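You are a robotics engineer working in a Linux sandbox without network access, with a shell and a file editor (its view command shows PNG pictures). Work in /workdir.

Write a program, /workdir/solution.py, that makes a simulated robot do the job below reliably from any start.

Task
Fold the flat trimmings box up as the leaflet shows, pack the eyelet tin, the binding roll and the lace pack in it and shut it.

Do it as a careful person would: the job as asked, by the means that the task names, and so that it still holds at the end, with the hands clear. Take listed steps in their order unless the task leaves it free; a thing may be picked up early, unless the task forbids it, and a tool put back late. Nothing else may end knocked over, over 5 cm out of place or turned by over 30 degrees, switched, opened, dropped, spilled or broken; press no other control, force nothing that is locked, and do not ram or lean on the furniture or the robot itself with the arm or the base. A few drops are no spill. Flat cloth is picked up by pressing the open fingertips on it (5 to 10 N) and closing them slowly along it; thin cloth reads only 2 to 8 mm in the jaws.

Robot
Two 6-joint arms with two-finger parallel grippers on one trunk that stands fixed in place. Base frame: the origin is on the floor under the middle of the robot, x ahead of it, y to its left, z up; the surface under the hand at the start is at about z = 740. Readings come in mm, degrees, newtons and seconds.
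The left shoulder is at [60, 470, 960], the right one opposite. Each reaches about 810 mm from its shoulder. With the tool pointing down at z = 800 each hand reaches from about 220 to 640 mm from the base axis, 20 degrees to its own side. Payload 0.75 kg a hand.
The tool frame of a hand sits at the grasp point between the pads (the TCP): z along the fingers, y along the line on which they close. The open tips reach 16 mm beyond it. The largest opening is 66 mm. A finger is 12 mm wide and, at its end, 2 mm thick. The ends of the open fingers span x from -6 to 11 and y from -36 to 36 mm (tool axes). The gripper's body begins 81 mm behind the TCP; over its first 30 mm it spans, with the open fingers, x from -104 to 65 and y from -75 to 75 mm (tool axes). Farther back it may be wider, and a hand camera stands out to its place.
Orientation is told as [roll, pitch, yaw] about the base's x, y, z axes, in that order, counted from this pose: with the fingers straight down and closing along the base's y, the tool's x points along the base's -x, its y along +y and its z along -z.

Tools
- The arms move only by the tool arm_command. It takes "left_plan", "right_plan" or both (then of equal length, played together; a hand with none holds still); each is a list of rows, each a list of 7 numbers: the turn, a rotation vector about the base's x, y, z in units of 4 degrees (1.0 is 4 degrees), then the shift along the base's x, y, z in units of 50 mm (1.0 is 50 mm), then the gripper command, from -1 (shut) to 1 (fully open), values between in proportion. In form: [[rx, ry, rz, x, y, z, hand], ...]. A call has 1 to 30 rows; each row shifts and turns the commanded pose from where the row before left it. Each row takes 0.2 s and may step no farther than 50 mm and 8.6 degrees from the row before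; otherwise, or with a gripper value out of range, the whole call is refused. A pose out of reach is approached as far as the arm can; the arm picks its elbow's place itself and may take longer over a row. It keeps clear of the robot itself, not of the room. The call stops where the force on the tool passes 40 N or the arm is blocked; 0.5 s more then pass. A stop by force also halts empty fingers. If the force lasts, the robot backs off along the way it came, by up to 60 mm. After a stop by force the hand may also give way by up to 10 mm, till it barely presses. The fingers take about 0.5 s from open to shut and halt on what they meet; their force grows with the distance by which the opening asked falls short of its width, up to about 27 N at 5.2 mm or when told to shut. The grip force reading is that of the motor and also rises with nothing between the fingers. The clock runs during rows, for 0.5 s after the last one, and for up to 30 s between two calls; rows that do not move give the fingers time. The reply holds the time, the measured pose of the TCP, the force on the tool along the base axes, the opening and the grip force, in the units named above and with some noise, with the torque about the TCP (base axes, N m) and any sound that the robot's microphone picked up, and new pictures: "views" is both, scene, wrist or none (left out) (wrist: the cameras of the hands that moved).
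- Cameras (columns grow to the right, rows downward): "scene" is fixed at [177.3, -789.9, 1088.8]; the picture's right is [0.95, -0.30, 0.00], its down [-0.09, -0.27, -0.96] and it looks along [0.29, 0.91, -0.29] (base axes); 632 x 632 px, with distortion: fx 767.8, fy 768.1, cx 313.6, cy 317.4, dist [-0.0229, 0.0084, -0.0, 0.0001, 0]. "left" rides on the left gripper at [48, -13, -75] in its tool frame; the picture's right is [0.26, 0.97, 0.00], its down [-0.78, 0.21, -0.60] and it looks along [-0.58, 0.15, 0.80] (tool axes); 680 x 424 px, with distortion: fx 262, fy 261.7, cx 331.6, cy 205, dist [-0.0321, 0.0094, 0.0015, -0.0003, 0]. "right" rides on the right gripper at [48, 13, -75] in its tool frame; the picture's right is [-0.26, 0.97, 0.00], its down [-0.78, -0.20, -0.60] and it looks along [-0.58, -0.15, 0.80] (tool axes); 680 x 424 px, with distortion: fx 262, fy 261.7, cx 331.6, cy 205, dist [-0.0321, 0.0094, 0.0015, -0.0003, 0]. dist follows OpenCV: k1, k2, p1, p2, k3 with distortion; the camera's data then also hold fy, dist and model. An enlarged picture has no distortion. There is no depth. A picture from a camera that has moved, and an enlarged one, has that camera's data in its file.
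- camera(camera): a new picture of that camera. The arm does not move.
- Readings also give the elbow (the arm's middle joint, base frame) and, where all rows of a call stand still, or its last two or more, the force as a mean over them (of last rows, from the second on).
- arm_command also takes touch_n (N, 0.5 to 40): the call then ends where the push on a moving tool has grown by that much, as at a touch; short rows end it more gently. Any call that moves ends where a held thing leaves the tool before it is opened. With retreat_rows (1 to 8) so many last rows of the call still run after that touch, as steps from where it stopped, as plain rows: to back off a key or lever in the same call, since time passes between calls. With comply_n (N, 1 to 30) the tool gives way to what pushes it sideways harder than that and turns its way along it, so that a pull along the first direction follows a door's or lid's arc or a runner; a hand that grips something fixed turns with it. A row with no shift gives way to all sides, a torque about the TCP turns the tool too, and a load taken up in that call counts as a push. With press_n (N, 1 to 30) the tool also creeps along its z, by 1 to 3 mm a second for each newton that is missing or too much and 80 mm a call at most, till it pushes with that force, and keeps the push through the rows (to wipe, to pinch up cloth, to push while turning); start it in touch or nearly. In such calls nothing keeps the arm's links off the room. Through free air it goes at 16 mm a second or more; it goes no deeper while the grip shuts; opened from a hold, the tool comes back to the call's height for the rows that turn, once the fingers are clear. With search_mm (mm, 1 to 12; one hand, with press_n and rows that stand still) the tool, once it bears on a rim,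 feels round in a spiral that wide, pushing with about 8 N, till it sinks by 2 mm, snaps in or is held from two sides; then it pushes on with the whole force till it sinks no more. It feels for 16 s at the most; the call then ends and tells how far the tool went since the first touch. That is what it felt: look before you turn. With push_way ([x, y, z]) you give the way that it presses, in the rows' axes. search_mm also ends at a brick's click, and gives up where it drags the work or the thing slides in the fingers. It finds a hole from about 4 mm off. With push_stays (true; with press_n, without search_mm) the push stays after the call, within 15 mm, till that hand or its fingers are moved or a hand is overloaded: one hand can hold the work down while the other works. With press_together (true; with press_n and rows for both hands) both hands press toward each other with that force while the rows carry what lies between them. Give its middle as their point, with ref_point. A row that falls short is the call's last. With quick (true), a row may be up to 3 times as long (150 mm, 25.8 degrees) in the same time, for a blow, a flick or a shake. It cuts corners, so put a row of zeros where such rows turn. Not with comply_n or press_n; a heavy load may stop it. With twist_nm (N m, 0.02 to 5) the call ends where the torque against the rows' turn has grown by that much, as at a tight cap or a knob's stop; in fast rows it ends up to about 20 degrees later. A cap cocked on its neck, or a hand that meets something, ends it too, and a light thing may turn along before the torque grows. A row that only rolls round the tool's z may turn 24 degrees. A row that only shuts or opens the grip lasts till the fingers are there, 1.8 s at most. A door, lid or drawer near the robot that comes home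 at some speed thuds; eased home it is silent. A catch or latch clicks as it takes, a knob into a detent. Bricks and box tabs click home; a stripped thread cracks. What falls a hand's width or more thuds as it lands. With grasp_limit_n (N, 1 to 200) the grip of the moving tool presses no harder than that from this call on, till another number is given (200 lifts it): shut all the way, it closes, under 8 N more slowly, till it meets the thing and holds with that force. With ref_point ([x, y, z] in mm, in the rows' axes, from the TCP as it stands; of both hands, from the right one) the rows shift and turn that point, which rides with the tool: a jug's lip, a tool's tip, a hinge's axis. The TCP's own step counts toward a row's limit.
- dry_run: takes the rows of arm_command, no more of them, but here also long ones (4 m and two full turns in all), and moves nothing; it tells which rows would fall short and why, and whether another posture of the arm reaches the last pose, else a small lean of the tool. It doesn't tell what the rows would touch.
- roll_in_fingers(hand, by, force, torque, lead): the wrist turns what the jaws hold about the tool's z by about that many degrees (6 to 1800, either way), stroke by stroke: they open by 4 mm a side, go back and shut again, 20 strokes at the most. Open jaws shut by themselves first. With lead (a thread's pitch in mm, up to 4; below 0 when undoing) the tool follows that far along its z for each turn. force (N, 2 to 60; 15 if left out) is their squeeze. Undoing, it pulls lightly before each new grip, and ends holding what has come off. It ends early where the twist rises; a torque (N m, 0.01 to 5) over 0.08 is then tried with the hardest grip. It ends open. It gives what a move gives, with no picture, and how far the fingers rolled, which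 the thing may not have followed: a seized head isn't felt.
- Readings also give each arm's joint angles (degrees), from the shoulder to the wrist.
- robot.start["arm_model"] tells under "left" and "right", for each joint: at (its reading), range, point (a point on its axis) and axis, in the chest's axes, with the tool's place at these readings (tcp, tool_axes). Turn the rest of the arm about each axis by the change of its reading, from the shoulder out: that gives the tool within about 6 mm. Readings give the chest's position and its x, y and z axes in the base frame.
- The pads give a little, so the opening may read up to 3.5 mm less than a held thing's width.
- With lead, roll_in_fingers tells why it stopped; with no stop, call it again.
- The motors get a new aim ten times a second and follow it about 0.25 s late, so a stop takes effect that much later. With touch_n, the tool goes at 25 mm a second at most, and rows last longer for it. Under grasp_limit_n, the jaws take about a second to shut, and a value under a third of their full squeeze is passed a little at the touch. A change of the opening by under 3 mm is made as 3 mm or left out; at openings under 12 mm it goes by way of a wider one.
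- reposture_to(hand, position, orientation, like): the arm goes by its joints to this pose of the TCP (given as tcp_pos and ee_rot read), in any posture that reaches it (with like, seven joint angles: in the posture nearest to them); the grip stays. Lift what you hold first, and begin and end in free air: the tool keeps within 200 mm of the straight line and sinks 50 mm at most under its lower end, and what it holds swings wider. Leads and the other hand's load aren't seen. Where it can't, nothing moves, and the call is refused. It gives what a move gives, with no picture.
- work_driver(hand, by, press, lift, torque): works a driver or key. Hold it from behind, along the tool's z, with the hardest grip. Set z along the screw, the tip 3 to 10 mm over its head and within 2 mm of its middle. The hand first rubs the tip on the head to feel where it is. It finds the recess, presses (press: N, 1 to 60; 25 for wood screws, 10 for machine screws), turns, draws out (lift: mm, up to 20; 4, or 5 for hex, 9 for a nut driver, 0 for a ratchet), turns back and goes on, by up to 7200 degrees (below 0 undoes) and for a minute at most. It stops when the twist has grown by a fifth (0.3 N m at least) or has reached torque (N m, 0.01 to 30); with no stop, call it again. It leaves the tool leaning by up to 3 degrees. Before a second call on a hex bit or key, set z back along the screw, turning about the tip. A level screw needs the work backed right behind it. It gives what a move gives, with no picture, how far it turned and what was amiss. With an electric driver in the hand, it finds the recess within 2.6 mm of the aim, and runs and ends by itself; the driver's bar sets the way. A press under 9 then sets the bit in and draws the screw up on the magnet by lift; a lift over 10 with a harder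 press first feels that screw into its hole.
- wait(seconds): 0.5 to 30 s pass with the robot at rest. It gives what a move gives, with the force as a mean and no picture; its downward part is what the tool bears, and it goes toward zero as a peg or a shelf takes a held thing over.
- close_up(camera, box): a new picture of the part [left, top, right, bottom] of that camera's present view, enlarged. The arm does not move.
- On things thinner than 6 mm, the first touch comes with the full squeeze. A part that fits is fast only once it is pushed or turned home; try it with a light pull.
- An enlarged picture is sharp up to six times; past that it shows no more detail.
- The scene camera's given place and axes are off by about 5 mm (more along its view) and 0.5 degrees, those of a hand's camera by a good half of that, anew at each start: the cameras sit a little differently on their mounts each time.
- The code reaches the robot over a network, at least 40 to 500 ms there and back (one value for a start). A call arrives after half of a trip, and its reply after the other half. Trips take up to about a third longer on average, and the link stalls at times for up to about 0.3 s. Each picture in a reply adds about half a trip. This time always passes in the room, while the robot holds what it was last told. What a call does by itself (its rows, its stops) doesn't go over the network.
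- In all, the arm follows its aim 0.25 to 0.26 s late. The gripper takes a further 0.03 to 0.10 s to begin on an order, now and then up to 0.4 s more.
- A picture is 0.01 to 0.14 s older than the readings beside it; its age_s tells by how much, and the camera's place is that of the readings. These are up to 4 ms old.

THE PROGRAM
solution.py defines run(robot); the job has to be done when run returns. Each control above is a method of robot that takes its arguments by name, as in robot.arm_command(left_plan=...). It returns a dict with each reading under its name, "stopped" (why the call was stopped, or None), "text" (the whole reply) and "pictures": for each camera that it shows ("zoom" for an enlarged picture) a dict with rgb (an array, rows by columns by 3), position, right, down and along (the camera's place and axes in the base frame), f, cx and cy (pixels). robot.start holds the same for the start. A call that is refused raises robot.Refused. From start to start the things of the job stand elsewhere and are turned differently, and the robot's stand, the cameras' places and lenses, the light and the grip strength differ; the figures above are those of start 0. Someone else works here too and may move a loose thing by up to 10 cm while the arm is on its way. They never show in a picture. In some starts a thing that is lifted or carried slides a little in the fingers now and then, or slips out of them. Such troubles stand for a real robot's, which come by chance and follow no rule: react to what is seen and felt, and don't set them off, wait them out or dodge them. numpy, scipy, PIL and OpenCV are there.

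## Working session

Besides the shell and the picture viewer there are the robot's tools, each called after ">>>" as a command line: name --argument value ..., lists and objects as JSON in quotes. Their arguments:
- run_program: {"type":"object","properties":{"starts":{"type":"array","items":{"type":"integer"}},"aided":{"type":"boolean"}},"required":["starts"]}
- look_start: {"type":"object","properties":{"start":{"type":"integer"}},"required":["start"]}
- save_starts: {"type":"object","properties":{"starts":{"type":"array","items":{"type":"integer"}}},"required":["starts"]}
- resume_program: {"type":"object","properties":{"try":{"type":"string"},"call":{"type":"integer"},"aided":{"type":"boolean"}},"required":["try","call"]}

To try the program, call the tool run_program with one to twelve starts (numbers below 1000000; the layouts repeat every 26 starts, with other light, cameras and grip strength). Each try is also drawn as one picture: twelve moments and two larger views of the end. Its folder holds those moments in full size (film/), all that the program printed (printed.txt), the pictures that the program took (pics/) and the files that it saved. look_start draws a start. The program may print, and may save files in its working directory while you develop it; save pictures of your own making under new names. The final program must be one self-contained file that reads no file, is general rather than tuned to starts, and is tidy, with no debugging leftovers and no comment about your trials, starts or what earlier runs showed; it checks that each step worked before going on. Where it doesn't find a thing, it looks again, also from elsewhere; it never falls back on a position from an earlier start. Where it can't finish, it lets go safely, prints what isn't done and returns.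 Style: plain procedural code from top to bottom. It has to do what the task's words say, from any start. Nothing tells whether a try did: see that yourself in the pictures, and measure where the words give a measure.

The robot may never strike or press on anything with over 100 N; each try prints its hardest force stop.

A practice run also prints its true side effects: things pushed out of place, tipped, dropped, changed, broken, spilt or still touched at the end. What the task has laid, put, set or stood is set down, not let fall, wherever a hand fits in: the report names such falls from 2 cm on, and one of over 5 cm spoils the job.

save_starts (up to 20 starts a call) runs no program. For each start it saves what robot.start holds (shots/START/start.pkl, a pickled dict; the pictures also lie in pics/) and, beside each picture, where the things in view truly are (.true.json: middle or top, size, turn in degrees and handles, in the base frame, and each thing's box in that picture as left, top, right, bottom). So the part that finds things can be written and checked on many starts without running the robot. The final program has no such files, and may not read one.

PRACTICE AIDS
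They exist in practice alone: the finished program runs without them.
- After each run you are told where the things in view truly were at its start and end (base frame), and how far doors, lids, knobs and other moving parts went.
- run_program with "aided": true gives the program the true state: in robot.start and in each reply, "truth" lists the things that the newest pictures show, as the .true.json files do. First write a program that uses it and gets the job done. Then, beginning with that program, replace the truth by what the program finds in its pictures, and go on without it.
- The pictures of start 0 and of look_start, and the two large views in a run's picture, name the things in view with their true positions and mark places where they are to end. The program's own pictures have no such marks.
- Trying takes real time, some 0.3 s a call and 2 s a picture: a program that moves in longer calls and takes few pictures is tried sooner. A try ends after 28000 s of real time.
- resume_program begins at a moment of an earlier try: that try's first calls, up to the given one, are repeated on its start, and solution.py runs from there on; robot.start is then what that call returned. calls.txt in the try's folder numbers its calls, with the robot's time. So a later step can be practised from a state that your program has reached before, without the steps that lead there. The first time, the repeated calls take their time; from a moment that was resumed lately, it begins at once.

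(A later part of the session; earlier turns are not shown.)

```bash
cd /workdir/dev; wc -l p*.py; cat p7_run.py
```

```text
  360 p1_core.py
  204 p2_box.py
  338 p3_vision.py
  161 p4_look.py
  569 p5_fold.py
  220 p6_pack.py
  218 p7_run.py
   74 p9_dev.py
   12 ped.py
 2156 total
# ---------------------------------------------------------------- the job

def draw_back(h):
    """Takes a hand up and home by plain commands, wherever it has got to."""
    step = (15 * UP + 5 * unit((shoulder(h) - pose(h)[0]) * [1, 1, 0])) / 50
    for _ in range(5):
        if pose(h)[0][2] < TABLE + 140:
            call("arm_command", views="none", **{h + "_plan": [[0, 0, 0, *map(float, step), S.gap[h] / 33 - 1]] * 4})
    command_joints(h, joints_for(h, home(h), reaching(h, home(h))))


def let_go():
    """After trouble: sets down what is held, opens the fingers a little and draws both hands back."""
    def attempt(*steps):
        for step in steps:
            with contextlib.suppress(Trouble):
                return step()

    def set_down(h):
        p, R = pose(h)
        move(h, (p, R, None, ZERO), (np.r_[p[:2], TABLE + 4 + CARD * is_inside(p) + corner_rise(R)],), step=5)

    def back_off(h):
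        p, R = pose(h)
        move(h, (p, R, None, ZERO), fingers(S.gap[h]), STAY, (p - 30 * R[:, 2] + 25 * UP,), step=8, grasp_limit_n=200)
        park(h)

    h, S.held = S.held, None
    if h and opening(h) > 15:
        attempt(lambda: set_down(h), lambda: set_down(h))
    for h in sorted(set(HANDS) - S.idle | S.lost, key=lambda h: (norm(S.goal[h][2]), h)):
        S.gap[h] = min(66, opening(h) + 10) if opening(h) > 1 else 0
        attempt(lambda: back_off(h), lambda: back_off(h), lambda: draw_back(h), lambda: draw_back(h))


def repeat(what, done, step, look, tries=4):
    """Does a step and looks at the outcome, again and again till it is done."""
    for _ in range(tries):
        if done():
            return
        try:
            note("==", what)  #dev
            step()
        except Trouble as trouble:
            print(f"{what}: {trouble}")
            note("TROUBLE", trouble)  #dev
            let_go()
        look()
    if not done():
        raise Trouble(f"could not {what}")


def move_box(index, slack=1):
    """Brings the box to one of its stations, having cleared the table for this and the later ones."""
    place = stations()[index]
    if lies_at(place, slack):
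        return
    flat = angle("far side") < 60
    if angle("back wall") < 30 and not S.packed:
        note_things(overview())
        area = work_area(index)
        for name in WIDTH:
            repeat(f"put the {name} aside", lambda: apart(outline_of(name, S.things[name]), area) > (35 if flat else 20),
                   lambda: put_aside(name, area), see)
    slide = drag_blank if flat else slide_by_wall
    repeat("move the box", lambda: lies_at(place), lambda: slide(place), see)


def fold_up(name, station, least, top, asides, hands, spots):
    """Folds a panel up from the table till it stays at the least angle; the first of the hands bends it over."""
    tops = [top]

    def step():
        move_box(station, slack=1.5)
        if angle(name) < 10:
            start_crease(name, asides[0], hands)
        else:
            if angle(name) > least - 20:
                tops.append(min(tops[-1] + 8, 170))
            bend_over(name, asides[1], hands[0], spots, tops[-1])

    repeat(f"fold the {name} up", lambda: angle(name) > least, step, lambda: see(*beyond(name)), tries=8)


def fold_sides():
    fold_up("far side", FOR_FAR, 80, 147, (25, 17), [lid_hand()], [(-10, -45, 90), (-30, -45, 90)])
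    fold_up("near side", FOR_NEAR, 80, 147, (-48, -34), [front_hand()], [(10, 25, 90), (10, 25, 0), (30, 45, 90)])


def fold_ears():
    def step():
        move_box(STATION[s], slack=1.5)
        fold_ear(s, end)

    for s, end, name in ((NEAR, 1, "near back ear"), (NEAR, -1, "near front ear"), (FAR, 1, "far back ear"), (FAR, -1, "far front ear")):
        repeat(f"fold the {name} in", lambda: angle(name) > 74, step, lambda: see(name), tries=5)


def lock_front():
    def step():
        if angle("front wall") < 20:
            fold_ears()
        move_box(FOR_FAR, slack=2)
        bend = angle("wall top") + angle("inner wall")
        if angle("front wall") > 35:
            roll_front()
        elif bend > 42:
            raise_front()
        elif bend > 7:
            crease_wall_top()
        else:
            start_wall_top()

    guesses = [dict(zip(FRONT, angles)) for angles in
               ((0, 0, 0), (0, 14, 0), (0, 20, 15), (0, 40, 5), (0, 40, 28), (25, 35, 20), (48, 25, 14), (50, 45, 25), (51, 55, 55), (89, 88, 92))]
    repeat("lock the front wall", lambda: S.clicks and angle("front wall") > 80,
           step, lambda: see(guesses=guesses), tries=10)
    S.est = folded(S.est, {"front wall": 89, "wall top": 88, "inner wall": 92, "near front ear": 90, "far front ear": 90})
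    S.hidden = {"inner wall", "near front ear", "far front ear"}
    S.fixed = {*FRONT, *S.hidden}


def fold_lid():
    lid, front = lid_hand(), front_hand()
    fold_up("near wing", FOR_LID, 88, 161, (0, 0), [front, lid], [(30, 200, 0), (30, 200, 90), (50, 210, 90)])
    fold_up("far wing", FOR_LID, 88, 161, (15, 15), [lid, front], [(-15, 150, 0), (-15, 150, 90), (-30, 130, 90)])
    fold_up("flap", FOR_LID, 50, 113, (20, 20), [lid, front], [(0, 155, 90), (0, 135, 90), (0, 155, 0)])


def lift_lid():
    def step():
        move_box(FOR_PACKING, slack=2)
        if angle("back wall") + angle("lid") < 14:
            start_back_wall()
        else:
            push_back_wall()

    move_box(FOR_PACKING)
    repeat("raise the back wall", lambda: angle("back wall") > 30, step, lambda: see("back wall", "lid"), tries=5)


def pack_things():
    def look(name):
        see()
        if name not in note_things(S.views):
            find_thing(name)

    move_box(FOR_STEEP_LID if angle("back wall") + angle("lid") > 62 else FOR_PACKING, slack=2)
    note_things(overview())
    for _ in range(3):
        for name in WIDTH:
            repeat(f"pack the {name}", lambda: is_packed(name), lambda: pack(name), lambda: look(name), tries=5)
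    if not all(is_packed(name) for name in WIDTH):
        raise Trouble("the things don't stay in their places")
    S.packed = True


def shut_box():
    def is_tucked():
        return angle("back wall") > 80 and angle("back wall") + angle("lid") > 160

    def is_flush():
        slack = 4 if len(presses) < 2 else 8  # the creases may lift a lid a little, however often it is pressed
        flush, ajar = [overlap(S.views, folded(S.est, {"lid": total - angle("back wall")})) for total in (179.5, 179.5 - slack)]
        note("flush", flush - ajar)  #dev
        return flush > ajar

    def step():
        if is_tucked():
            presses.append(angle("lid"))
            press_lid()
            return
        move_box(FOR_PACKING, slack=2)
        if angle("back wall") < 28:
            push_back_wall()
        else:
            shut_lid()

    presses = []
    guesses = [{"back wall": back, "lid": lid, "flap": flap} for back, lid, flap in
               ((42, 0, 60), (48, 15, 60), (50, 35, 65), (55, 50, 70), (70, 65, 70), (86, 82, 90), (87, 93, 87))]
    repeat("shut the lid", lambda: is_tucked() and is_flush(), step, lambda: see("back wall", "lid", guesses=guesses), tries=7)


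def find_everything():
    for camera in CAMERAS:
        learn_camera(camera, S.robot.start["pictures"][camera])
    for h in HANDS:
        command_joints(h, read_joints(h))
    views = find_blank()
    S.front, *S.ends = find_table(views)
    note_things(views)
    note("table", S.front, S.ends, S.things)  #dev
    for name in WIDTH:
        if name not in S.things:
            find_thing(name)


def run(robot):
    vars(S).update(robot=robot, reply=robot.start, clicks=0, mirror=1, held=None, packed=False, lens={}, things={}, tried={name: [] for name in WIDTH}, fixed=set(), hidden=set(), lost=set(),
                   idle=set(HANDS), command={}, goal={}, bias={}, gap=dict.fromkeys(HANDS, 66))
    S.est = {"box": np.array([440.0, -57, 0]), **{name: np.zeros(1) for name in FOLDS},
             **{h + " joints": np.zeros(6) for h in HANDS}, **{camera + " camera": np.zeros(6) for camera in CAMERAS}}
    steps = [("finding the blank and the things", find_everything), ("the sides", fold_sides), ("the ears", fold_ears),
             ("the front wall", lock_front), ("the lid's flaps", fold_lid), ("the back wall", lift_lid),
             ("packing", pack_things), ("shutting", shut_box)]
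    first = begin(robot)  #dev
    for index, (_, step) in enumerate(steps):
        if not first <= index <= LAST: continue  #dev
        S.stage = index  #dev
        try:
            step()
        except Trouble as trouble:
            let_go()
            print(f"Stopped: {trouble}. Not done: {', '.join(what for what, _ in steps[index:])}.")
            note("GAVE UP", trouble)  #dev
            return
    print("The box is folded, packed and shut.")
```

```bash
cd /workdir/dev; cat p5_fold.py
```

```text
# ---------------------------------------------------------------- holding and shifting the box

def lid_hand():
    return HANDS[S.mirror < 0]


def front_hand():
    return HANDS[S.mirror > 0]


def holding_pose(h, p, roll=90):
    R = reaching(h, p, roll * SIDE[h])
    return p + corner_rise(R) * UP, R


def hold(h, u, v, roll=90, force=19):
    """Presses the shut fingertips on a spot of card that lies on the table."""
    p, R = holding_pose(h, at(u, v, CARD), roll)
    travel(h, p + 25 * UP, R, 0)
    move(h, (p,), pushing(-force * UP), step=6)


def lift_off(*hands):
    go({h: [(pose(h)[0], None, None, ZERO), (pose(h)[0] + 25 * UP,)] for h in hands}, step=8)


def pinch_wall(h, p, R, force=0):
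    """Takes an upright wall between the fingers and pushes it down with that force."""
    travel(h, p + 45 * UP, R, 44)
    settle(h)
    move(h, (p,), step=8)
    move(h, fingers(0), STAY, STAY, pushing(-force * UP), grasp_limit_n=200)
    if not 1 < opening(h) < 13:
        raise Trouble("the wall was missed")


def release_wall(h):
    move(h, (pose(h)[0], None, None, ZERO), fingers(36), STAY, (pose(h)[0] + 50 * UP,), step=12)


def hold_for(h, spots, options, poses, purpose=None):
    """Holds the box down with the other hand so that this one has room for its poses, and tells the option chosen."""
    def score(option, spot):
        holder = holding_pose(OTHER[h], at(*spot[:2], CARD), spot[2])
        other = balls(OTHER[h], *holder, 0)
        return min(room(OTHER[h], *holder, other=NOBODY), room_along(h, poses(*option), other))

    option, spot = choose([(option, spot) for option in options for spot in spots], score, 4, purpose)
    note("hold_for", option, spot)  #dev
    hold(OTHER[h], *spot)
    return option


FOR_FAR, FOR_NEAR, FOR_LID, FOR_PACKING, FOR_STEEP_LID = range(5)
STATION = {FAR: FOR_FAR, NEAR: FOR_NEAR}


def stations():
    """The places of the box at which the hands reach its far half, its near half, the lid's flaps and its inside well.

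    At the last one the hand on the lid's side reaches in upright, past a lid that stands steeply."""
    places = (398, -22, 24), (max(440, S.front + 135), -55, 20), (max(475, S.front + 216), -50, 33), (420, -25, 30), (400, 52, 30)
    return [np.array([x, y * S.mirror, 90 + (yaw - 90) * S.mirror]) for x, y, yaw in places]


def shift_to(place):
    shift = place - S.est["box"]
    return np.r_[shift[:2], wrap(shift[2])]


def lies_at(place, slack=1):
    return (abs(shift_to(place)) < slack * np.array([8, 14, 4])).all()


def carried(p, shift):
    """Where a point of the box comes to when the box is shifted and turned."""
    return at(0, 0) + np.r_[shift[:2], 0] + rz(shift[2]) @ (p - at(0, 0))


def drag_blank(place):
    """Slides the flat blank to a place with a fingertip of each hand; they go a little farther, as the card lags behind."""
    shift, lid, front = shift_to(place), lid_hand(), front_hand()
    goal, shift = S.est["box"] + shift, shift + np.clip(0.3 * shift, [-12, -25, -10], [12, 25, 10])

    def score(lid_spot, front_spot):
        worst = 99
        for t in (0, 0.5, 1):
            a, b = holding_pose(lid, carried(at(*lid_spot, CARD), t * shift)), holding_pose(front, carried(at(*front_spot, CARD), t * shift))
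            worst = min(worst, room(lid, *a, other=balls(front, *b, 0)), room(front, *b, other=balls(lid, *a, 0)),
                        (min(a[0][0], b[0][0]) - S.front - 15) / 3)
        return worst

    spots = dict(zip((lid, front), choose([((u, v), (w, -100)) for u, v in ((60, 150), (60, 200), (20, 170), (100, 180), (113, 90))
                                           for w in (0, 40, -40, 70)], score)))
    for h in spots:
        hold(h, *spots[h], force=13)
    start = {h: pose(h)[0] for h in HANDS}
    count = int(max(norm(carried(start[h], shift) - start[h]) for h in HANDS) / 12) + 1
    push = {h: 3 * unit(carried(start[h], shift / 10) - start[h]) for h in HANDS}
    for k in range(1, count + 6):
        aim = {h: carried(start[h], shift * min(k / count, 1)) for h in HANDS}
        go({h: [(aim[h], holding_pose(h, aim[h])[1], 0, push[h] - 13 * UP)] for h in HANDS}, step=6)
        lag = {h: (aim[h] - pose(h)[0]) * [1, 1, 0] for h in HANDS}
        line = unit(aim["left"] - aim["right"])
        stretch = (lag["left"] - lag["right"]) @ line / 2 * line
        if k >= count and max(norm(lag[h] - SIDE[h] * stretch) for h in HANDS) < 3:
            break
        for h in HANDS:
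            force = (push[h] + 0.6 * np.linalg.solve(softness(h), lag[h] - SIDE[h] * stretch)) * [1, 1, 0]
            push[h] = force * min(1, 8 / norm(force))
    lift_off(*HANDS)
    S.est["box"] = goal


def slide_by_wall(place):
    """Slides the box to a place by its front wall or, till that is made, by its far side."""
    shift = shift_to(place)
    if "front wall" in S.fixed:
        h, p, e, t = front_hand(), at(0, -65.7, 25), way(0, -1), way(-1, 0)
    else:
        h, p, e, t = lid_hand(), at(91.5, 25, 20), way(1, 0), way(0, 1)
    R, = choose([(grip(e, 0, t, along, flip),) for along in (20, 25, 15, 30, 10, 35, 40) for flip in (1, -1)],
                lambda R: room_along(h, [(p, R, 30), (carried(p, shift), rz(shift[2]) @ R, 30)]), 6)
    pinch_wall(h, p, R)
    p, count = np.r_[pose(h)[0][:2], p[2]], int(max(norm(shift[:2]) / 15, abs(shift[2]) / 5)) + 1
    move(h, *[(carried(p, shift * t), rz(shift[2] * t) @ R) for t in np.linspace(0, 1, count + 1)], step=10, swivel=3)
    settle(h)
    S.est["box"] = S.est["box"] + shift
    release_wall(h)


# ---------------------------------------------------------------- folding

def hinge_of(name, aside=0):
    """A point on the hinge of a panel that lies flat, the panel's outward direction and that of its hinge."""
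    panel = PANELS[name]
    along = abs(panel.out[[1, 0, 2]])
    return at(*(panel.hinge + aside * along)[:2]), way(*panel.out), way(*along)


def lift_edge(h, hinge, e, t, along, flip, width, tilt):
    """Starts a crease: one fingertip stands behind it while the other takes the panel's edge and rolls it up.

    The jaws are never asked to close so far that the standing fingertip could slide onto the panel."""
    inset = min(12, 58 - width)
    gap = width + inset + 7

    def about(c, lean, span, asked=None):
        R = grip(e, lean, t, along, flip)
        return between(c, R, -e, span), R, asked

    c = hinge - inset * e + (CARD + 6 * sin(along)) * UP
    high = c + (gap * sin(7) - CARD) * UP
    travel(h, *about(high + 22 * UP, 7, gap, gap))
    move(h, about(high + 5 * UP, 7, gap), step=5)
    settle(h)
    move(h, about(high, 7, gap), pushing(-10 * UP), STAY, STAY, step=3)
    table = finger(h, e)[2]
    move(h, about(c, 2.6, gap), about(c, -2, gap), pushing(-21 * UP), STAY, swivel=2.5)
    c = finger(h, -e)
    level = -2 + np.degrees((finger(h, e)[2] - table) / gap)
    move(h, about(c, level, gap), STAY, swivel=2.5)
    move(h, *[about(c + 0.6 * max(0, d - 7) * e, level + 0.04 * d, gap - min(d, 7 + 0.6 * (d - 7)), gap - d) for d in (3.5, 7, 10.5)],
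         STAY, STAY)
    move(h, pushing(-21 * UP - 3 * e), fingers(width - 2), STAY, STAY, grasp_limit_n=13)
    note("lift", h, along, flip, "table", table - TABLE - 6 * sin(along), "level", level, "edge", (finger(h, e) - hinge) @ e - width, "behind", opening(h) - width)  #dev
    c, behind = finger(h, -e), np.clip(opening(h) - width, 0, 15)
    move(h, *[about(c, lean, behind * cos(lean) + np.sqrt(width**2 - (behind * sin(lean)) ** 2)) for lean in np.linspace(0, -tilt, 7)[1:]],
         STAY, swivel=2.5)
    note("gap", opening(h) - width, S.reply[h + "_gripper_force"])  #dev
    c, gap = finger(h, -e), opening(h) + 8
    move(h, about(c, -tilt, gap, gap), pushing(ZERO), about(c + 15 * swing(-e, 50), -tilt, gap), grasp_limit_n=200)


def start_crease(name, aside, hands):
    hinge, e, t = hinge_of(name, aside)
    width = PANELS[name].width

    def score(option):
        h, s, along, flip = option
        return room_along(h, [(hinge + 15 * e + z * UP, grip(e, lean, s * t, along, flip), width + 15)
                              for lean, z in ((7, 28), (0, 3), (-18, 9), (-36, 16))])

    options = [((h, s, along, flip),) for along in (0, 10, 20, 25, 30) for h in hands for s in (1, -1) for flip in (1, -1)]
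    (h, s, along, flip), = choose(options, score, 6, "start " + name)
    lift_edge(h, hinge, e, s * t, along, flip, width, 36)
    S.est = folded(S.est, {name: 16})


def bend_over(name, aside, h, spots, top):
    """Gets a fingertip under a raised panel and bends it over to the angle top, from where it springs back."""
    hinge, e, t = hinge_of(name, aside)
    width, gap = PANELS[name].width, 30

    def sweep(a, R):
        n, corner = swing(e, a + 90), 6 * abs(R[2, 0])
        radius = width - np.interp(a, [0, 30, 60], [6, 7, 11])
        return between(hinge + radius * swing(e, a) + CARD / 2 * (UP - n) + corner * abs(n[2]) * UP, R, e, gap), R, n

    def low(r, z, R):
        return between(hinge + (width + r) * e + (z + 6 * abs(R[2, 0])) * UP, R, e, gap)

    def poses(s, along, flip):
        R = grip(e, 24, s * t, along, flip)
        return [(low(25, 5, R), R, gap)] + [(*sweep(a, R)[:2], gap) for a in (10, 90, top)]

    s, along, flip = hold_for(h, spots, [(s, along, flip) for along in (0, 10, 20, 25, 30, 35) for s in (1, -1) for flip in (1, -1)], poses)
    R, first = grip(e, 24, s * t, along, flip), max(8, angle(name) - 22)
    if first > 12:
        travel(h, sweep(first, R)[0] - 40 * R[:, 2], R, gap)
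        move(h, sweep(first, R)[:2], step=8)
    else:
        travel(h, low(25, 14, R), R, gap, height=810)
        move(h, (low(19, 5, R),), step=3)
        glide(h, low(7, 3, R))
        glide(h, low(-5, 3, R))
    push = crank(h, lambda a: sweep(a, R), [first, *[a for a in (18, 30, 45, 60, 75, 90, 105, 118, 130, 140, 150) if first < a < top - 6], top - 5])
    for force in np.arange(push, 19, 1.5):
        p, _, n = sweep(top + 2, R)
        move(h, (p, R, None, force * n), STAY)
        d = finger(h, e) - hinge - (CARD / 2 + 6 * abs(R[2, 0] * n[2])) * UP
        reached = azimuth([d @ e, d[2]]) + np.degrees(CARD / 2 / norm([d @ e, d[2]]))
        if reached > top:
            break
    note("bent", name, push, force, reached)  #dev
    call("wait", seconds=3)
    rest = 0.62 * (top - 7)
    move(h, *[(*sweep(a, R)[:2], None, ZERO) for a in np.linspace(top - 15, rest - 16, 5)], (sweep(rest - 16, R)[0] + 40 * UP,), step=8)
    S.est = folded(S.est, {name: rest})
    park(h)
    lift_off(OTHER[h])


# The corners of the shut fingertips, and the ways in which the fingers' edges run from them.
SHUT_TIP = np.array([(6 * x, 2 * y, 0) for x in (1, -1) for y in (1, -1)])
SHUT_EDGES = np.array([(0.15 * x, 0.28 * y, -1) for x in (1, -1) for y in (1, -1)])


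def fold_ear(s, end):
    """Swings an ear round behind its wall with the shut fingertips, while the other hand holds the box."""
    name, top = WHICH[s] + ("back ear" if end > 0 else "front ear"), 149
    h, out, inward = lid_hand() if end > 0 else front_hand(), way(0, end), way(-s, 0)
    first = min(angle(name), 60) - 16

    def sweep(a, R):
        n = cos(a) * inward - sin(a) * out
        corners, edges = SHUT_TIP @ R.T, SHUT_EDGES @ R.T
        standoff = CARD / 2 + (np.r_[corners, corners + edges * 23 / edges[:, 2:]] @ n).max()
        return at(91.5 * s, 65.7 * end, 15) + (38 if end > 0 else 44) * (cos(a) * out + sin(a) * inward) - standoff * n, R, n

    def poses(along, lean, flip):
        R = grip(out, lean, -inward, along, flip)
        return [(sweep(first, R)[0] - 40 * R[:, 2], R)] + [sweep(a, R)[:2] for a in (first, 0, 45, 90, 120, top)]

    if end > 0:
        options = [(along, lean, flip) for along, lean in ((20, 15), (20, 20), (17, 20), (25, 15), (14, 23)) for flip in (1, -1)]
        along, lean, flip = hold_for(h, [(-10, -45, 90), (20, -45, 90)], options, poses, name)
    else:
        def score(option, holder):
            pinch = at(91.5 * s, 36, 20), grip(way(s, 0), 0, way(0, 1), *holder)
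            other = balls(OTHER[h], *pinch, 3)
            return min(room(OTHER[h], *pinch, 44, NOBODY), room_along(h, poses(*option), other))

        options = [(along, lean, flip) for along in (20, 10, 0, -10, -20, -25, -30, -35) for lean in (15, 8) for flip in (1, -1)]
        holders = [(along, flip) for along in ((0, 10, 20) if s == NEAR else (15, 25)) for flip in (1, -1)]
        (along, lean, flip), holder = choose([(option, holder) for option in options for holder in holders], score, 2.5, name)
        note("ear", along, lean, flip, holder)  #dev
        pinch_wall(OTHER[h], at(91.5 * s, 36, 20), grip(way(s, 0), 0, way(0, 1), *holder), 6)
        S.est["box"] = S.est["box"] + np.r_[way(in_box(pose(OTHER[h])[0])[0] - 91.5 * s, 0)[:2], 0]
    R = grip(out, lean, -inward, along, flip)
    travel(h, sweep(first, R)[0] - 40 * R[:, 2], R, 0)
    move(h, sweep(first, R)[:2], step=8)
    crank(h, lambda a: sweep(a, R), [*np.arange(first + 14, top - 5, 14), top, top], 0.3, 0.003, 4)
    call("wait", seconds=3)
    move(h, *[(*sweep(a, R)[:2], None, ZERO) for a in (120, 95, 70)], (sweep(70, R)[0] - 45 * R[:, 2],), step=8)
    S.est = folded(S.est, {name: 86})
    park(h)
    if end > 0:
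        lift_off(OTHER[h])
    else:
        release_wall(OTHER[h])


def start_wall_top():
    hinge, e, t = hinge_of("wall top", 14)
    lift_edge(front_hand(), hinge, e, -t, 20, 1, PANELS["wall top"].width + PANELS["inner wall"].width, 40)
    S.est = folded(S.est, {"wall top": 13})


def crease_wall_top():
    """Holds the front wall flat and pushes the inner wall up close to its root, so that the wall top's crease must give way.

    The lower finger does it with its pad, along which the card's edge slides freely."""
    h, e, gap = front_hand(), way(0, -1), 44
    R = grip(e, 45, way(-1, 0), 25)

    def under(v, z):
        return between(at(-27, v, z + 6 * abs(R[2, 0])), R, e, gap)

    hold(OTHER[h], 6, -92, force=22)
    travel(h, under(-182, 14), R, gap, height=810)
    move(h, (under(-175, 5),), step=3)
    glide(h, under(-166, 3))
    glide(h, under(-154, 3))
    holder = pose(OTHER[h])[0]
    follow(h, [(under(v, z), R, gap, push * swing(-e, 30))
               for v, z, push in ((-147, 8, 0), (-141, 13, 0.5), (-133, 15, 1), (-126, 14, 2), (-121, 14, 3))])
    for force in np.arange(norm(S.goal[h][2]), 16, 1.5):
        move(h, (under(-114, 19), R, gap, force * swing(-e, 15)), STAY, step=3)
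        trace(h, "ramp", force, (pose(OTHER[h])[0] - holder) @ -e)  #dev
        if (pose(h)[0] - under(-115, 19) - (pose(OTHER[h])[0] - holder)) @ e < 0:
            break
    move(h, (pose(h)[0], None, None, ZERO), (under(-150, 22),), (under(-178, 45),), step=8)
    S.est = folded(S.est, {"wall top": 40, "inner wall": 20})
    park(h)
    lift_off(OTHER[h])


def raise_front():
    """Lifts the front wall by the inner wall till it stands; from there it springs half way back."""
    h, e, first = front_hand(), way(0, -1), max(angle("front wall"), 0)
    bend = angle("wall top") + angle("inner wall")

    def lifted(front):
        total = min(bend + first + 0.65 * (front - first), 97)
        root = at(0, -69, CARD / 2) + 43.1 * swing(e, front) + 6.7 * swing(e, front + 0.6 * (total - front))
        return root + 22 * swing(e, total), grip(e, 90 - total, way(-1, 0), 20)

    hold(OTHER[h], 40, 15, force=22)
    p, R = lifted(first)
    travel(h, p - 45 * R[:, 2], R, 34)
    move(h, (p,), step=8)
    move(h, fingers(0), STAY, STAY)
    if opening(h) < 1:
        raise Trouble("the inner wall was missed")
    move(h, *[(*lifted(front), None, 3 * swing(e, front + 90)) for front in np.linspace(first, 88, 9)[1:]], STAY, STAY, step=8)
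    trace(h, "top")  #dev
    p, R = lifted(52)
    move(h, (*lifted(70), None, ZERO), (p, R), fingers(36), STAY, (p - 45 * R[:, 2],), step=12)
    S.est = folded(S.est, {"front wall": 48, "wall top": 25, "inner wall": 14})
    park(h)
    lift_off(OTHER[h])


FRONT = ("front wall", "wall top", "inner wall")
FRONT_ROLL = [(33, 45), (29, 45), (25, 41), (22, 36), (19, 30), (16, 23), (14, 15), (12, 7), (9, 0)]  # the lower finger's height; lean


def on_inner_wall(front, top, inner, push):
    """The point of a path at which the upper finger bears on the inner wall, at these angles."""
    e, total = way(0, -1), front + top + inner
    R, n = grip(e, 45, way(-1, 0), 25), -swing(e, total + 90)
    edge = at(0, -69, CARD / 2) + 43.1 * swing(e, front) + 6.7 * swing(e, front + top) + 41.2 * swing(e, total)
    c = edge - 26 * swing(e, max(total, 67)) + 1.8 * n + 2 * e + 6 * sin(25) * max(n[2], 0) * UP
    return between(c, R, -e, 45), R, 45, -push * n


def roll_front():
    """Rolls the front wall over the ears and pinches the inner wall home till its tabs click.

    The lower finger keeps the front wall pressed to the ears, or the inner wall would jam on their top edges."""
    h, e, gap, down = front_hand(), way(0, -1), 32, 4
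    now = np.minimum([angle(name) for name in FRONT], (83, 55, 35))
    hold(OTHER[h], 0, 35, force=22)
    p, R, wide, _ = on_inner_wall(*now, 0)
    out = swing(e, sum(now) - 90)
    travel(h, p + 22 * out + 8 * UP, R, wide, height=810)
    move(h, (p + 10 * out,), step=6)
    follow(h, [on_inner_wall(*row) for row in np.linspace([*now, 0], [*np.maximum(now, (83, 48, 20)), 3], 5)])
    for z, lean in FRONT_ROLL:
        R = grip(e, lean, way(-1, 0), 25)
        p = between(at(0, -70.5, z), R, e, gap)
        move(h, (p, R, gap, -6 * e - down * UP), STAY, step=4, swivel=4)
        lag = pose(h)[0][2] - p[2]
        down = np.clip(down + 0.8 * lag, 0, 14)
        trace(h, down)  #dev
        if lag > 12:
            raise Trouble("the inner wall has jammed")
    for _ in range(4):
        move(h, (at(0, -65.7, 9), None, 0, -2 * e), *[STAY] * 7)
        trace(h, "pinch", S.clicks)  #dev
        if opening(h) < 10:
            break
    move(h, pushing(ZERO))
    if 1 < opening(h) < 10:
        seat_tabs(h)
    move(h, fingers(max(30, opening(h) + 8)), STAY, (pose(h)[0] + 60 * UP,), step=10, grasp_limit_n=200)
    S.est = folded(S.est, dict(zip(FRONT, (89, 88, 92))))
    park(h)
    lift_off(OTHER[h])


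def seat_tabs(h):
    """Strokes the inner wall down with a light pinch till its tabs click into the floor, and once more."""
    for stroke in range(4):
        p, locked = np.r_[pose(h)[0][:2], TABLE + 22], S.clicks
        move(h, fingers(13), (p,), step=5)
        move(h, fingers(0), STAY, STAY, grasp_limit_n=9)
        move(h, (p - 12 * UP, None, None, -19 * UP), STAY, STAY, pushing(ZERO), step=4)
        trace(h, "dragged", S.clicks)  #dev
        if locked and stroke:
            break


def lid_point(back, lid, r, out=0):
    """A point so far along the lid and so far out from it, at these angles of back wall and lid."""
    e = way(0, 1)
    return at(0, 69, CARD / 2) + 43.1 * swing(e, back) + r * swing(e, back + lid) + out * swing(e, back + lid - 90)


def sideways_options(alongs):
    return [(s, along, flip) for along in alongs for s in (1, -1) for flip in (1, -1)]


def start_back_wall():
    """Lifts the lid by its flap to start the back wall's crease; a pull along the lid keeps the lid's own crease straight."""
    h, e = lid_hand(), way(0, 1)

    def by_flap(back, s, along, flip):
        lean = 12 - back / 2
        return lid_point(back, min(back, 8), 128.1) + 14 * swing(e, 90 - lean), grip(e, lean, way(s, 0), along, flip)

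    hold(OTHER[h], 0, -15, force=26)
    option = choose(sideways_options((0, 10, 20)), lambda *x: room_along(h, [(*by_flap(back, *x), 34) for back in (0, 20, 40, 58)]), 6)
    p, R = by_flap(0, *option)
    travel(h, p - 45 * R[:, 2], R, 34)
    move(h, (p,), step=8)
    move(h, fingers(0), STAY, STAY)
    if opening(h) < 1:
        raise Trouble("the flap was missed")
    move(h, *[(*by_flap(back, *option), None, 5 * e + back / 12 * UP) for back in (5, 10, 20, 30, 40, 50, 58)], STAY, STAY, step=12)
    trace(h, "top")  #dev
    move(h, *[(*by_flap(back, *option), None, ZERO) for back in (40, 27)], step=12)
    p, R = by_flap(27, *option)
    move(h, fingers(40), STAY, (p - 45 * R[:, 2],), step=12)
    S.est = folded(S.est, {"back wall": 20})
    park(h)
    lift_off(OTHER[h])


def push_back_wall():
    """Pushes the back wall upright from behind: by the lid's far end or, where the lid is creased, close to its root."""
    h, e, now = lid_hand(), way(0, 1), (angle("back wall"), angle("lid"))

    def behind(back, lid, inset, s, along, flip):
        return lid_point(back, lid, 128.1, 1.5) - inset * swing(e, max(67, back + lid)), grip(e, 45, way(s, 0), along, flip)

    if now[1] < 13:
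        rows = [(back, min(now[1] + (back - now[0]) / 2, 10), np.interp(back, [20, 60, 90], [26, 18, 10]))
                for back in (*np.linspace(now[0], 92, 6), 92, 92, 80, 65, 50)]
    else:
        rows = [(*now, 26), (now[0] + 6, 64 - now[0], 26), (now[0] + 8, 64 - now[0], 108), (50, 35, 108), (70, 35, 108),
                (92, 30, 108), (92, 30, 108), (70, 30, 108), (35, 30, 108)]
    if S.packed:
        hold_front_wall(OTHER[h])
    else:
        hold(OTHER[h], 0, -30, force=22)
    option = choose(sideways_options((0, 10, 20, 25)), lambda *x: room_along(h, [behind(*row, *x) for row in rows[:-3]]), 6)
    path = [behind(*row, *option) for row in rows]
    travel(h, path[0][0] + 35 * e, path[0][1], 0)
    move(h, *path[:-3], step=8)
    move(h, *path[-3:], (path[-1][0] + 35 * e,), step=12)
    S.est = folded(S.est, {"back wall": 42})
    park(h)
    lift_off(OTHER[h])


# Angles of back wall and lid; how far along the lid the upper finger bears; lean; opening. The back wall has to stand
# before the lid comes over, or the wings land on the ears: a lid that is creased already is pushed close to its root.
LID_SWING = [(70, 6, 100, 45, 55), (85, 10, 70, 45, 65), (90, 18, 50, 45, 65), (90, 35, 50, 44, 65), (90, 48, 55, 43, 65), (90, 55, 60, 43, 65)]
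CREASED_LID_SWING = [(70, 56, 19, 45, 36), (88, 60, 19, 45, 36), (90, 58, 38, 44, 48), LID_SWING[-1]]


def hold_front_wall(h):
    R, = choose([(grip(way(-1, 0), lean, way(0, -1), along, flip),) for along in (50, 45) for lean in (0, 10, 20) for flip in (1, -1)],
                lambda R: room(h, at(0, -60, 50), R))
    p = at(0, -60, 46 + corner_rise(R))
    travel(h, p + 15 * UP, R, 0)
    settle(h)
    move(h, (p,), pushing(-15 * UP), step=5)


def shut_lid():
    """Brings the lid over with one hand, then tucks the flap in and presses the lid down with the other."""
    h, front, e = lid_hand(), front_hand(), way(0, 1)

    def round_corner(back, lid, r, lean, gap, s, along, flip):
        R, total = grip(e, lean, way(s, 0), along, flip), back + lid
        c = (lid_point(back, lid, 128.1, 1.5) - (128.1 - r) * swing(e, max(67, total)) + 6 * sin(along) * max(-cos(total), 0) * UP
             + 2 * np.clip((135 - total) / 45, 0, 1) * swing(e, total - 90))
        return between(c, R, -e, gap), R, gap

    now = angle("back wall"), angle("lid")
    first, table = ((105, 45, 25), LID_SWING) if now[1] < 25 else ((20, 45, 36), CREASED_LID_SWING)
    rows = [(*now, *first), *[row for row in table if row[0] > min(now[0] + 3, 87)]]
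    hold_front_wall(front)
    option = choose([(1, 20, -1)] + sideways_options((0, 10, 20, 25)), lambda *x: room_along(h, [round_corner(*row, *x) for row in rows]), 6)
    p, R, gap = round_corner(*rows[0], *option)
    travel(h, p + (90 - first[0] / 2) * e, R, gap, height=880)
    move(h, (p,), step=8)
    for k in range(1, len(rows)):
        move(h, *[round_corner(*keyframe(rows, x), *option) for x in (k - 0.5, k)], step=8)
        settle(h, 1)
        trace(h, "swing")  #dev
    move(h, pushing(-2 * UP))
    move(front, (pose(front)[0], None, None, ZERO), (pose(front)[0] + way(0, -50, 30),), step=8)
    S.est = folded(S.est, {"back wall": 90, "lid": 55})
    travel(front, *aimed(front, at(0, -20, 60), 170, 45, 280, 0), 66, height=860)
    if not fit_views([close_view(camera, box_points(), 25) for camera in (front, "scene")], ("lid", "flap")) or angle("lid") < 40:
        raise Trouble("the lid has not come over")
    if ABORT and S.tried.setdefault("abort", []).append(1) is None and len(S.tried["abort"]) == 1: raise Trouble("abort")  #dev
    tuck_flap(front)
    move(h, (S.goal[h][0] + way(0, 40, 40), None, None, ZERO), step=8)
    leave_lid(front)


def leave_lid(h):
    call("wait", seconds=3)
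    move(h, pushing(ZERO), (pose(h)[0] + 50 * UP,), step=4)
    S.est = folded(S.est, {"back wall": 87, "lid": 93, "flap": 87})


def press_lid():
    """Presses a lid whose flap is tucked in down flush with the walls."""
    h = front_hand()
    p, R = holding_pose(h, at(0, -38, 42))
    travel(h, p + 45 * UP, R, 0)
    for z in (16, 8, 0):
        take_lid_down(h, p + z * UP)
    settle(h)
    call("wait", seconds=10)
    leave_lid(h)


def take_lid_down(h, p, *rest):
    move(h, (p, *rest), step=4)
    if pose(h)[0][2] > p[2] + 8:
        raise Trouble("the lid doesn't go down")


def tuck_flap(h):
    """Cups the lid's front edge: the lower finger swings the flap in, the upper one takes the lid down and stays on it.

    The finger aims at angles well past the upright, as the lid and the whole box give way to it."""
    e, t, back, first, along = way(0, 1), way(-1, 0), angle("back wall"), angle("lid"), 20
    R = grip(-e, 45, t, along)

    def cupped(lid, flap, r, gap):
        total = back + lid + flap
        return between(lid_point(back, lid, 128.1) + r * swing(e, total) + 2.5 * swing(e, total - 90), R, -e, gap), R, swing(e, total + 90)

    p, _, n = cupped(first, angle("flap"), 27, 37)
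    travel(h, p - 27 * n, R, 37, height=850)
    move(h, (p - 10 * n,), step=6)
    settle(h)
    push = crank(h, lambda flap: cupped(first, flap, 27, 37), [*np.arange(angle("flap"), 117, 12), 122], 0.4, 0.028, 6)
    for lid in np.linspace(first, 168 - back, 6)[1:]:
        p, _, n = cupped(lid, 135, 22, 26)
        take_lid_down(h, p, R, 26, push * e - 1.5 * UP)
        trace(h, "down", lid)  #dev
    c = finger(h, e)
    for lean, gap in ((30, 31), (15, 41), (-3, 50)):
        R = grip(-e, lean, t, along)
        move(h, (between(c, R, e, gap), R, gap, -2 * UP), swivel=4)
        trace(h, "off flap", lean)  #dev
    for z in (56, 46.5):
        take_lid_down(h, between(np.r_[c[:2], TABLE + z], R, e, gap))
    settle(h)
    trace(h, "pressed")  #dev
```

```bash
cd /workdir/runs; cat 109_start24/log.txt | cut -c1-200 | awk '/raise the back wall/{f=1} f' 
```

```text
620 == raise the back wall
622 choose (-1 20 1) 3.7
626 r top [-2 141 165] [-2 143 166] err [-2 3 -3] g 2.0
634 see agree 0.84 [419.7 25.9 150.1] bw=21 fl=61
634 == raise the back wall
646 see agree 0.83 [420. 28.4 149.6] bw=39 fl=57
649 == pack the eyelet tin
649 grasp eyelet tin (30 1 79.6 79.6) 3.0
649 grasp eyelet tin (30 1 79.6 79.6) 3.0
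651 hover eyelet tin [646.6 223.2 140.3] [646.7 223.6 93.2] None
657 took eyelet tin 50.0 [-0.3 0.5 -2.2]
666 set eyelet tin 50.0 [0.2 1.1 -1.4] [0. 0. 0.]
671 doubts (lid)
671 see agree 0.78 [419.9 28.4 149.6]
671 == pack the binding roll
671 grasp binding roll (0 1 24.6 9.6) 3.0
671 grasp binding roll (0 1 24.6 9.6) 3.0
673 hover binding roll [443.7 323.6 132.5] [443.4 322.5 -138.6] None
681 took binding roll 50.8 [0.8 -0.2 -0.4]
691 set binding roll 50.8 [1.1 0.7 -0.2] [0. 0. 0.]
696 doubts (lid)
696 see agree 0.80 [415.3 31.6 150.3]
696 == pack the lace pack
696 grasp lace pack (30 1 193.6 150.3) 3.0
696 grasp lace pack (30 1 193.6 150.3) 3.0
699 hover lace pack [465. -327.3 103.6] [462.8 -324.4 106.9] None
706 took lace pack 27.2 [0.8 0.2 -0.4]
716 set lace pack 27.2 [0.5 0.3 -0.9] [0. 0. 0.]
721 see agree 0.83 [415.6 31.8 150.4]
721 == shut the lid
729 r swing [ 0 112 137] [ 0 151 98] err [0 0 -1] g 55.2
730 r swing [ 1 70 114] [ 1 116 68] err [1 0 0] g 64.8
732 r swing [1 56 93] [ 1 103 47] err [1 0 0] g 64.8
734 r swing [1 42 87] [1 89 42] err [1 0 -1] g 64.8
736 r swing [0 28 84] [0 75 40] err [0 -1 0] g 64.8
737 r swing [0 20 82] [-1 68 37] err [-1 0 0] g 65.2
743 see agree 0.86 [416.9 34.8 150.6] bw=91 l=56 fs=95
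747 l 56.9 0.7 [ 0 -64 108] [ 0 -38 134] err [0 -1 1] g 36.8
748 l 68.9 1.3 [ 0 -62 103] [ 0 -36 129] err [0 -1 1] g 36.8
749 l 80.9 1.7 [ 0 -58 98] [ 0 -32 124] err [0 0 1] g 37.2
750 l 92.9 2.0 [-1 -54 94] [-1 -28 120] err [-1 0 0] g 36.8
751 l 104.9 2.5 [ 0 -50 92] [ 0 -24 118] err [0 -1 1] g 37.2
752 l 116.9 2.9 [ 0 -44 90] [ 0 -18 116] err [0 0 1] g 37.2
753 l 122 3.1 [ 0 -42 90] [ 0 -15 116] err [0 0 1] g 37.6
754 l down 60.0 [-3 -37 85] [-3 -18 104] err [-3 3 0] g 26.8
755 l down 64.3 [-2 -35 80] [-3 -17 98] err [-2 7 3] g 25.6
756 l down 68.7 [-2 -36 73] [-3 -18 91] err [-2 8 4] g 25.6
757 l down 73.0 [-2 -38 63] [-3 -19 82] err [-3 9 3] g 26.0
758 l down 77.3 [-3 -39 54] [-3 -21 73] err [-3 8 3] g 26.0
759 l off flap 30 [-4 -45 58] [-4 -19 73] err [-1 2 1] g 30.4
760 l off flap 15 [-5 -58 62] [-4 -20 72] err [-2 1 -1] g 39.6
761 l off flap -3 [-5 -68 75] [-5 -18 72] err [-2 3 -1] g 50.4
765 l pressed [-1 -70 53] [-1 -19 51] err [2 1 4] g 50.4
773 doubts (flap)
773 see agree 0.85 [416.8 36. 150.5] bw=56 l=48 fl=37 fs=92
773 == shut the lid
781 r swing [1 74 59] [0 99 34] err [0 0 0] g 36.0
782 r swing [1 56 58] [1 81 32] err [1 1 0] g 36.0
784 r swing [2 38 65] [2 73 32] err [2 1 -2] g 48.0
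786 r swing [1 21 82] [1 69 38] err [1 0 0] g 65.2
792 see agree 0.88 [421.6 47. 149.3] bw=80 l=63 fl=30
798 l 29.8 1.0 [ 0 -50 130] [ 1 -24 156] err [0 1 2] g 36.8
799 l 41.8 1.7 [ 1 -51 124] [ 1 -25 149] err [1 0 1] g 36.8
800 l 53.8 2.0 [ 0 -52 117] [ 0 -26 143] err [0 -1 0] g 36.8
801 l 65.8 2.5 [ 0 -50 112] [ 0 -24 138] err [0 -1 0] g 36.8
802 l 77.8 2.8 [-1 -48 106] [ 0 -21 132] err [-1 0 0] g 37.2
803 l 89.8 3.1 [-1 -42 103] [-1 -16 129] err [-1 1 0] g 37.2
804 l 101.8 3.2 [ 1 -37 101] [ 1 -10 127] err [1 2 2] g 37.2
805 l 113.8 3.3 [ 0 -31 97] [ 0 -5 124] err [0 2 1] g 37.2
806 l 122 3.3 [-1 -29 97] [-1 -2 123] err [-1 1 1] g 37.2
807 l down 67.9 [-2 -22 92] [-2 -4 110] err [-2 7 1] g 25.6
808 l down 73.0 [-3 -21 83] [-3 -3 101] err [-3 12 1] g 25.6
809 l down 78.2 [-4 -22 73] [-4 -5 90] err [-4 13 1] g 24.8
810 l down 83.3 [-4 -25 63] [-4 -7 80] err [-4 13 1] g 24.8
811 l down 88.4 [-3 -26 52] [-3 -9 69] err [-3 12 1] g 24.8
812 l off flap 30 [-4 -34 55] [-3 -6 71] err [0 2 2] g 32.0
813 l off flap 15 [-4 -45 60] [-3 -7 71] err [0 2 1] g 39.6
814 l off flap -3 [-3 -55 73] [-3 -5 70] err [0 3 1] g 49.6
815 TROUBLE the lid doesn't go down
822 see agree 0.89 [420.8 50.9 148.4] bw=52 l=54 fl=82
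822 == shut the lid
830 r swing [1 73 58] [1 99 33] err [1 -1 -1] g 35.6
832 r swing [1 55 57] [1 80 32] err [1 0 -1] g 35.6
833 r swing [0 38 67] [0 72 34] err [0 0 0] g 48.0
835 r swing [0 22 79] [0 70 35] err [0 1 -2] g 65.2
841 see agree 0.89 [427.7 63.6 147.1] bw=79 l=62
845 l 82.7 0.5 [ 1 -43 108] [ 1 -17 134] err [1 -1 0] g 36.8
846 l 94.7 1.1 [ 0 -40 106] [ 0 -14 132] err [0 -1 1] g 36.8
847 l 106.7 1.4 [ 0 -34 101] [ 0 -8 127] err [0 0 0] g 37.2
848 l 122 1.9 [-1 -28 98] [-1 -1 124] err [-1 0 -1] g 37.2
849 STOP stopped in row 3 (left hand): the held thing left the tool; the commanded pose is now the measured one ()
850 l down 67.5 [-2 -16 97] [-2 1 115] err [0 0 0] g 24.8
851 l down 73.0 [ 0 -17 89] [ 0 1 107] err [0 14 6] g 25.6
852 l down 78.5 [-2 -26 71] [-2 -9 89] err [-2 8 -2] g 25.2
853 l down 84.0 [-3 -29 59] [-3 -12 77] err [-3 7 -3] g 24.8
854 l down 89.5 [-3 -29 49] [-2 -12 66] err [-3 8 -2] g 24.8
855 l off flap 30 [-2 -35 56] [-2 -11 70] err [0 2 4] g 28.0
856 l off flap 15 [-3 -51 53] [-3 -11 63] err [-1 1 -3] g 41.2
857 l off flap -3 [-3 -59 66] [-3 -9 64] err [-1 3 -3] g 50.4
859 l pressed [-3 -61 49] [-2 -11 46] err [0 1 -1] g 50.4
871 see agree 0.90 [425.2 63.9 147. ] bw=52 l=56
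871 == shut the lid
871 == move the box
885 see agree 0.93 [419.9 24.6 150.2]
894 r swing [1 74 58] [ 0 100 33] err [1 0 -1] g 36.0
895 r swing [1 55 57] [1 81 32] err [1 0 -1] g 35.6
897 r swing [1 38 67] [1 73 33] err [1 1 -1] g 48.0
899 r swing [1 21 80] [1 69 36] err [1 1 -2] g 65.6
905 see agree 0.89 [424.4 33.2 149.4] bw=80 l=64
911 l 84.8 0.4 [-1 -46 101] [-1 -20 127] err [-1 0 0] g 36.8
912 l 96.8 0.6 [-1 -42 97] [-1 -16 123] err [-1 0 -1] g 36.8
913 l 108.8 0.9 [-1 -37 93] [-1 -11 119] err [-1 0 -3] g 37.2
914 l 122 1.4 [-1 -32 91] [ 0 -6 117] err [-1 -1 -2] g 37.6
915 l down 68.6 [ 1 -25 92] [ 1 -4 115] err [1 6 5] g 31.2
916 STOP stopped in row 1 (left hand): the held thing left the tool; the commanded pose is now the measured one ()
917 TROUBLE the lid doesn't go down
928 see agree 0.94 [439.3 68.1 150.8] bw=54 l=57 fl=67
928 == shut the lid
928 == move the box
941 see agree 0.94 [420.1 24.8 150.2]
950 r swing [2 74 59] [2 99 34] err [2 0 -1] g 35.6
952 r swing [2 56 57] [1 81 31] err [1 1 -1] g 35.6
954 r swing [-1 37 67] [0 73 33] err [0 0 -1] g 48.8
956 r swing [0 20 82] [0 69 37] err [0 0 0] g 66.0
962 see agree 0.91 [424.9 32.7 149.7] bw=80 l=64
967 l 66.8 0.1 [-1 -53 105] [ 0 -27 131] err [0 0 -1] g 36.8
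968 l 78.8 0.3 [ 0 -50 100] [ 0 -24 126] err [0 0 -1] g 36.8
969 l 90.8 0.5 [ 0 -46 96] [ 0 -20 122] err [0 -1 -1] g 36.8
970 l 102.8 0.9 [-1 -42 92] [-1 -16 119] err [-1 -1 -2] g 37.2
971 l 114.8 1.4 [ 1 -37 92] [ 2 -11 119] err [1 -1 0] g 37.2
972 l 122 1.9 [ 1 -34 91] [ 1 -8 118] err [1 -1 0] g 37.2
973 l down 69.0 [-2 -26 84] [-2 -8 102] err [-2 5 -4] g 25.2
974 l down 73.6 [-2 -28 77] [-2 -11 95] err [-2 5 -2] g 24.8
975 l down 78.3 [-3 -32 67] [-3 -15 84] err [-3 4 -3] g 24.8
976 l down 83.0 [-2 -34 57] [-2 -17 75] err [-2 4 -3] g 24.8
977 l down 87.6 [-2 -35 48] [-2 -18 66] err [-2 3 -3] g 24.8
978 l off flap 30 [-3 -44 48] [-3 -17 64] err [-1 1 -3] g 31.6
979 l off flap 15 [-3 -55 53] [-3 -16 64] err [-1 2 -2] g 40.8
980 l off flap -3 [-3 -65 67] [-2 -16 64] err [-1 2 -2] g 50.0
984 l pressed [-2 -68 48] [-2 -19 45] err [0 -1 -1] g 49.6
992 see agree 0.92 [421.2 29.5 150.4] bw=53 l=57 fl=84
992 == shut the lid
999 r swing [2 73 60] [2 98 34] err [2 -1 0] g 36.0
1001 r swing [1 55 59] [1 80 33] err [1 0 1] g 36.0
1003 r swing [1 37 68] [1 71 35] err [1 -1 0] g 48.0
1005 r swing [0 21 80] [0 69 36] err [0 1 -2] g 65.6
1011 see agree 0.90 [426.1 40.1 149.7] bw=79 l=63
1015 l 84.6 0.4 [ 1 -45 104] [ 1 -19 130] err [1 0 0] g 36.8
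1016 l 96.6 0.8 [ 1 -40 101] [ 1 -15 127] err [1 0 1] g 36.8
1017 l 108.6 1.2 [ 1 -36 99] [ 1 -9 125] err [1 0 2] g 37.2
1018 l 122 1.5 [-1 -29 96] [-1 -2 122] err [-1 1 1] g 37.2
1019 l down 68.2 [-1 -25 91] [-1 -7 109] err [-1 3 0] g 26.0
1020 l down 73.4 [ 0 -26 86] [-1 -8 104] err [0 6 5] g 24.8
1021 l down 78.5 [-1 -31 74] [-1 -13 91] err [-1 4 2] g 24.4
1022 l down 83.6 [-1 -34 61] [-1 -17 78] err [-1 3 -1] g 24.4
1023 l down 88.7 [-1 -36 51] [-1 -19 68] err [-1 2 0] g 24.4
1024 l off flap 30 [-2 -44 51] [-2 -18 66] err [-2 1 -2] g 30.0
1025 l off flap 15 [-2 -57 55] [-2 -17 66] err [-2 2 -2] g 41.2
1026 l off flap -3 [-2 -66 68] [-2 -16 66] err [-1 3 -2] g 50.4
1030 l pressed [-1 -69 48] [-1 -19 46] err [0 0 -1] g 50.0
1038 see agree 0.92 [423.3 38.8 149.8] bw=52 l=57
1038 == shut the lid
1044 r swing [1 74 59] [1 99 34] err [1 0 -1] g 35.6
1046 r swing [1 54 57] [1 79 31] err [1 -1 -1] g 35.6
1048 r swing [1 38 68] [1 73 34] err [1 1 0] g 48.4
1050 r swing [0 21 81] [0 70 36] err [0 1 -1] g 66.0
1056 see agree 0.91 [426.3 46. 149.7] bw=81 l=64
1061 l 84.8 0.4 [ 1 -48 100] [ 1 -22 126] err [1 0 0] g 36.8
1062 l 96.8 0.8 [ 1 -44 96] [ 1 -18 122] err [1 0 0] g 36.8
1063 l 108.8 1.2 [ 2 -38 96] [ 2 -12 122] err [2 0 3] g 36.8
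1064 l 122 1.5 [ 0 -32 93] [ 0 -6 119] err [0 1 1] g 36.8
1065 l down 68.5 [-1 -28 90] [-1 -9 109] err [-1 3 3] g 26.4
1066 l down 73.2 [-1 -30 78] [-1 -12 97] err [-1 4 0] g 26.0
1067 l down 77.9 [-1 -33 71] [-1 -14 89] err [-1 4 1] g 26.4
1068 l down 82.6 [-1 -36 61] [-1 -17 80] err [-1 3 1] g 26.4
1069 l down 87.3 [-2 -38 50] [-2 -19 69] err [-2 2 0] g 26.4
1070 l off flap 30 [-2 -45 53] [-2 -19 68] err [0 1 -1] g 29.6
1071 l off flap 15 [-3 -58 58] [-3 -18 69] err [-2 1 0] g 40.8
1072 l off flap -3 [-2 -66 71] [-2 -17 68] err [0 3 -1] g 50.0
1074 l pressed [-1 -68 49] [-1 -19 46] err [0 1 0] g 49.6
1082 doubts (far back ear)
1082 see agree 0.88 [424. 45.5 150.1] bw=87 l=84 fl=91 fbe=112
1082 flush -688.7
1082 GAVE UP could not shut the lid
```

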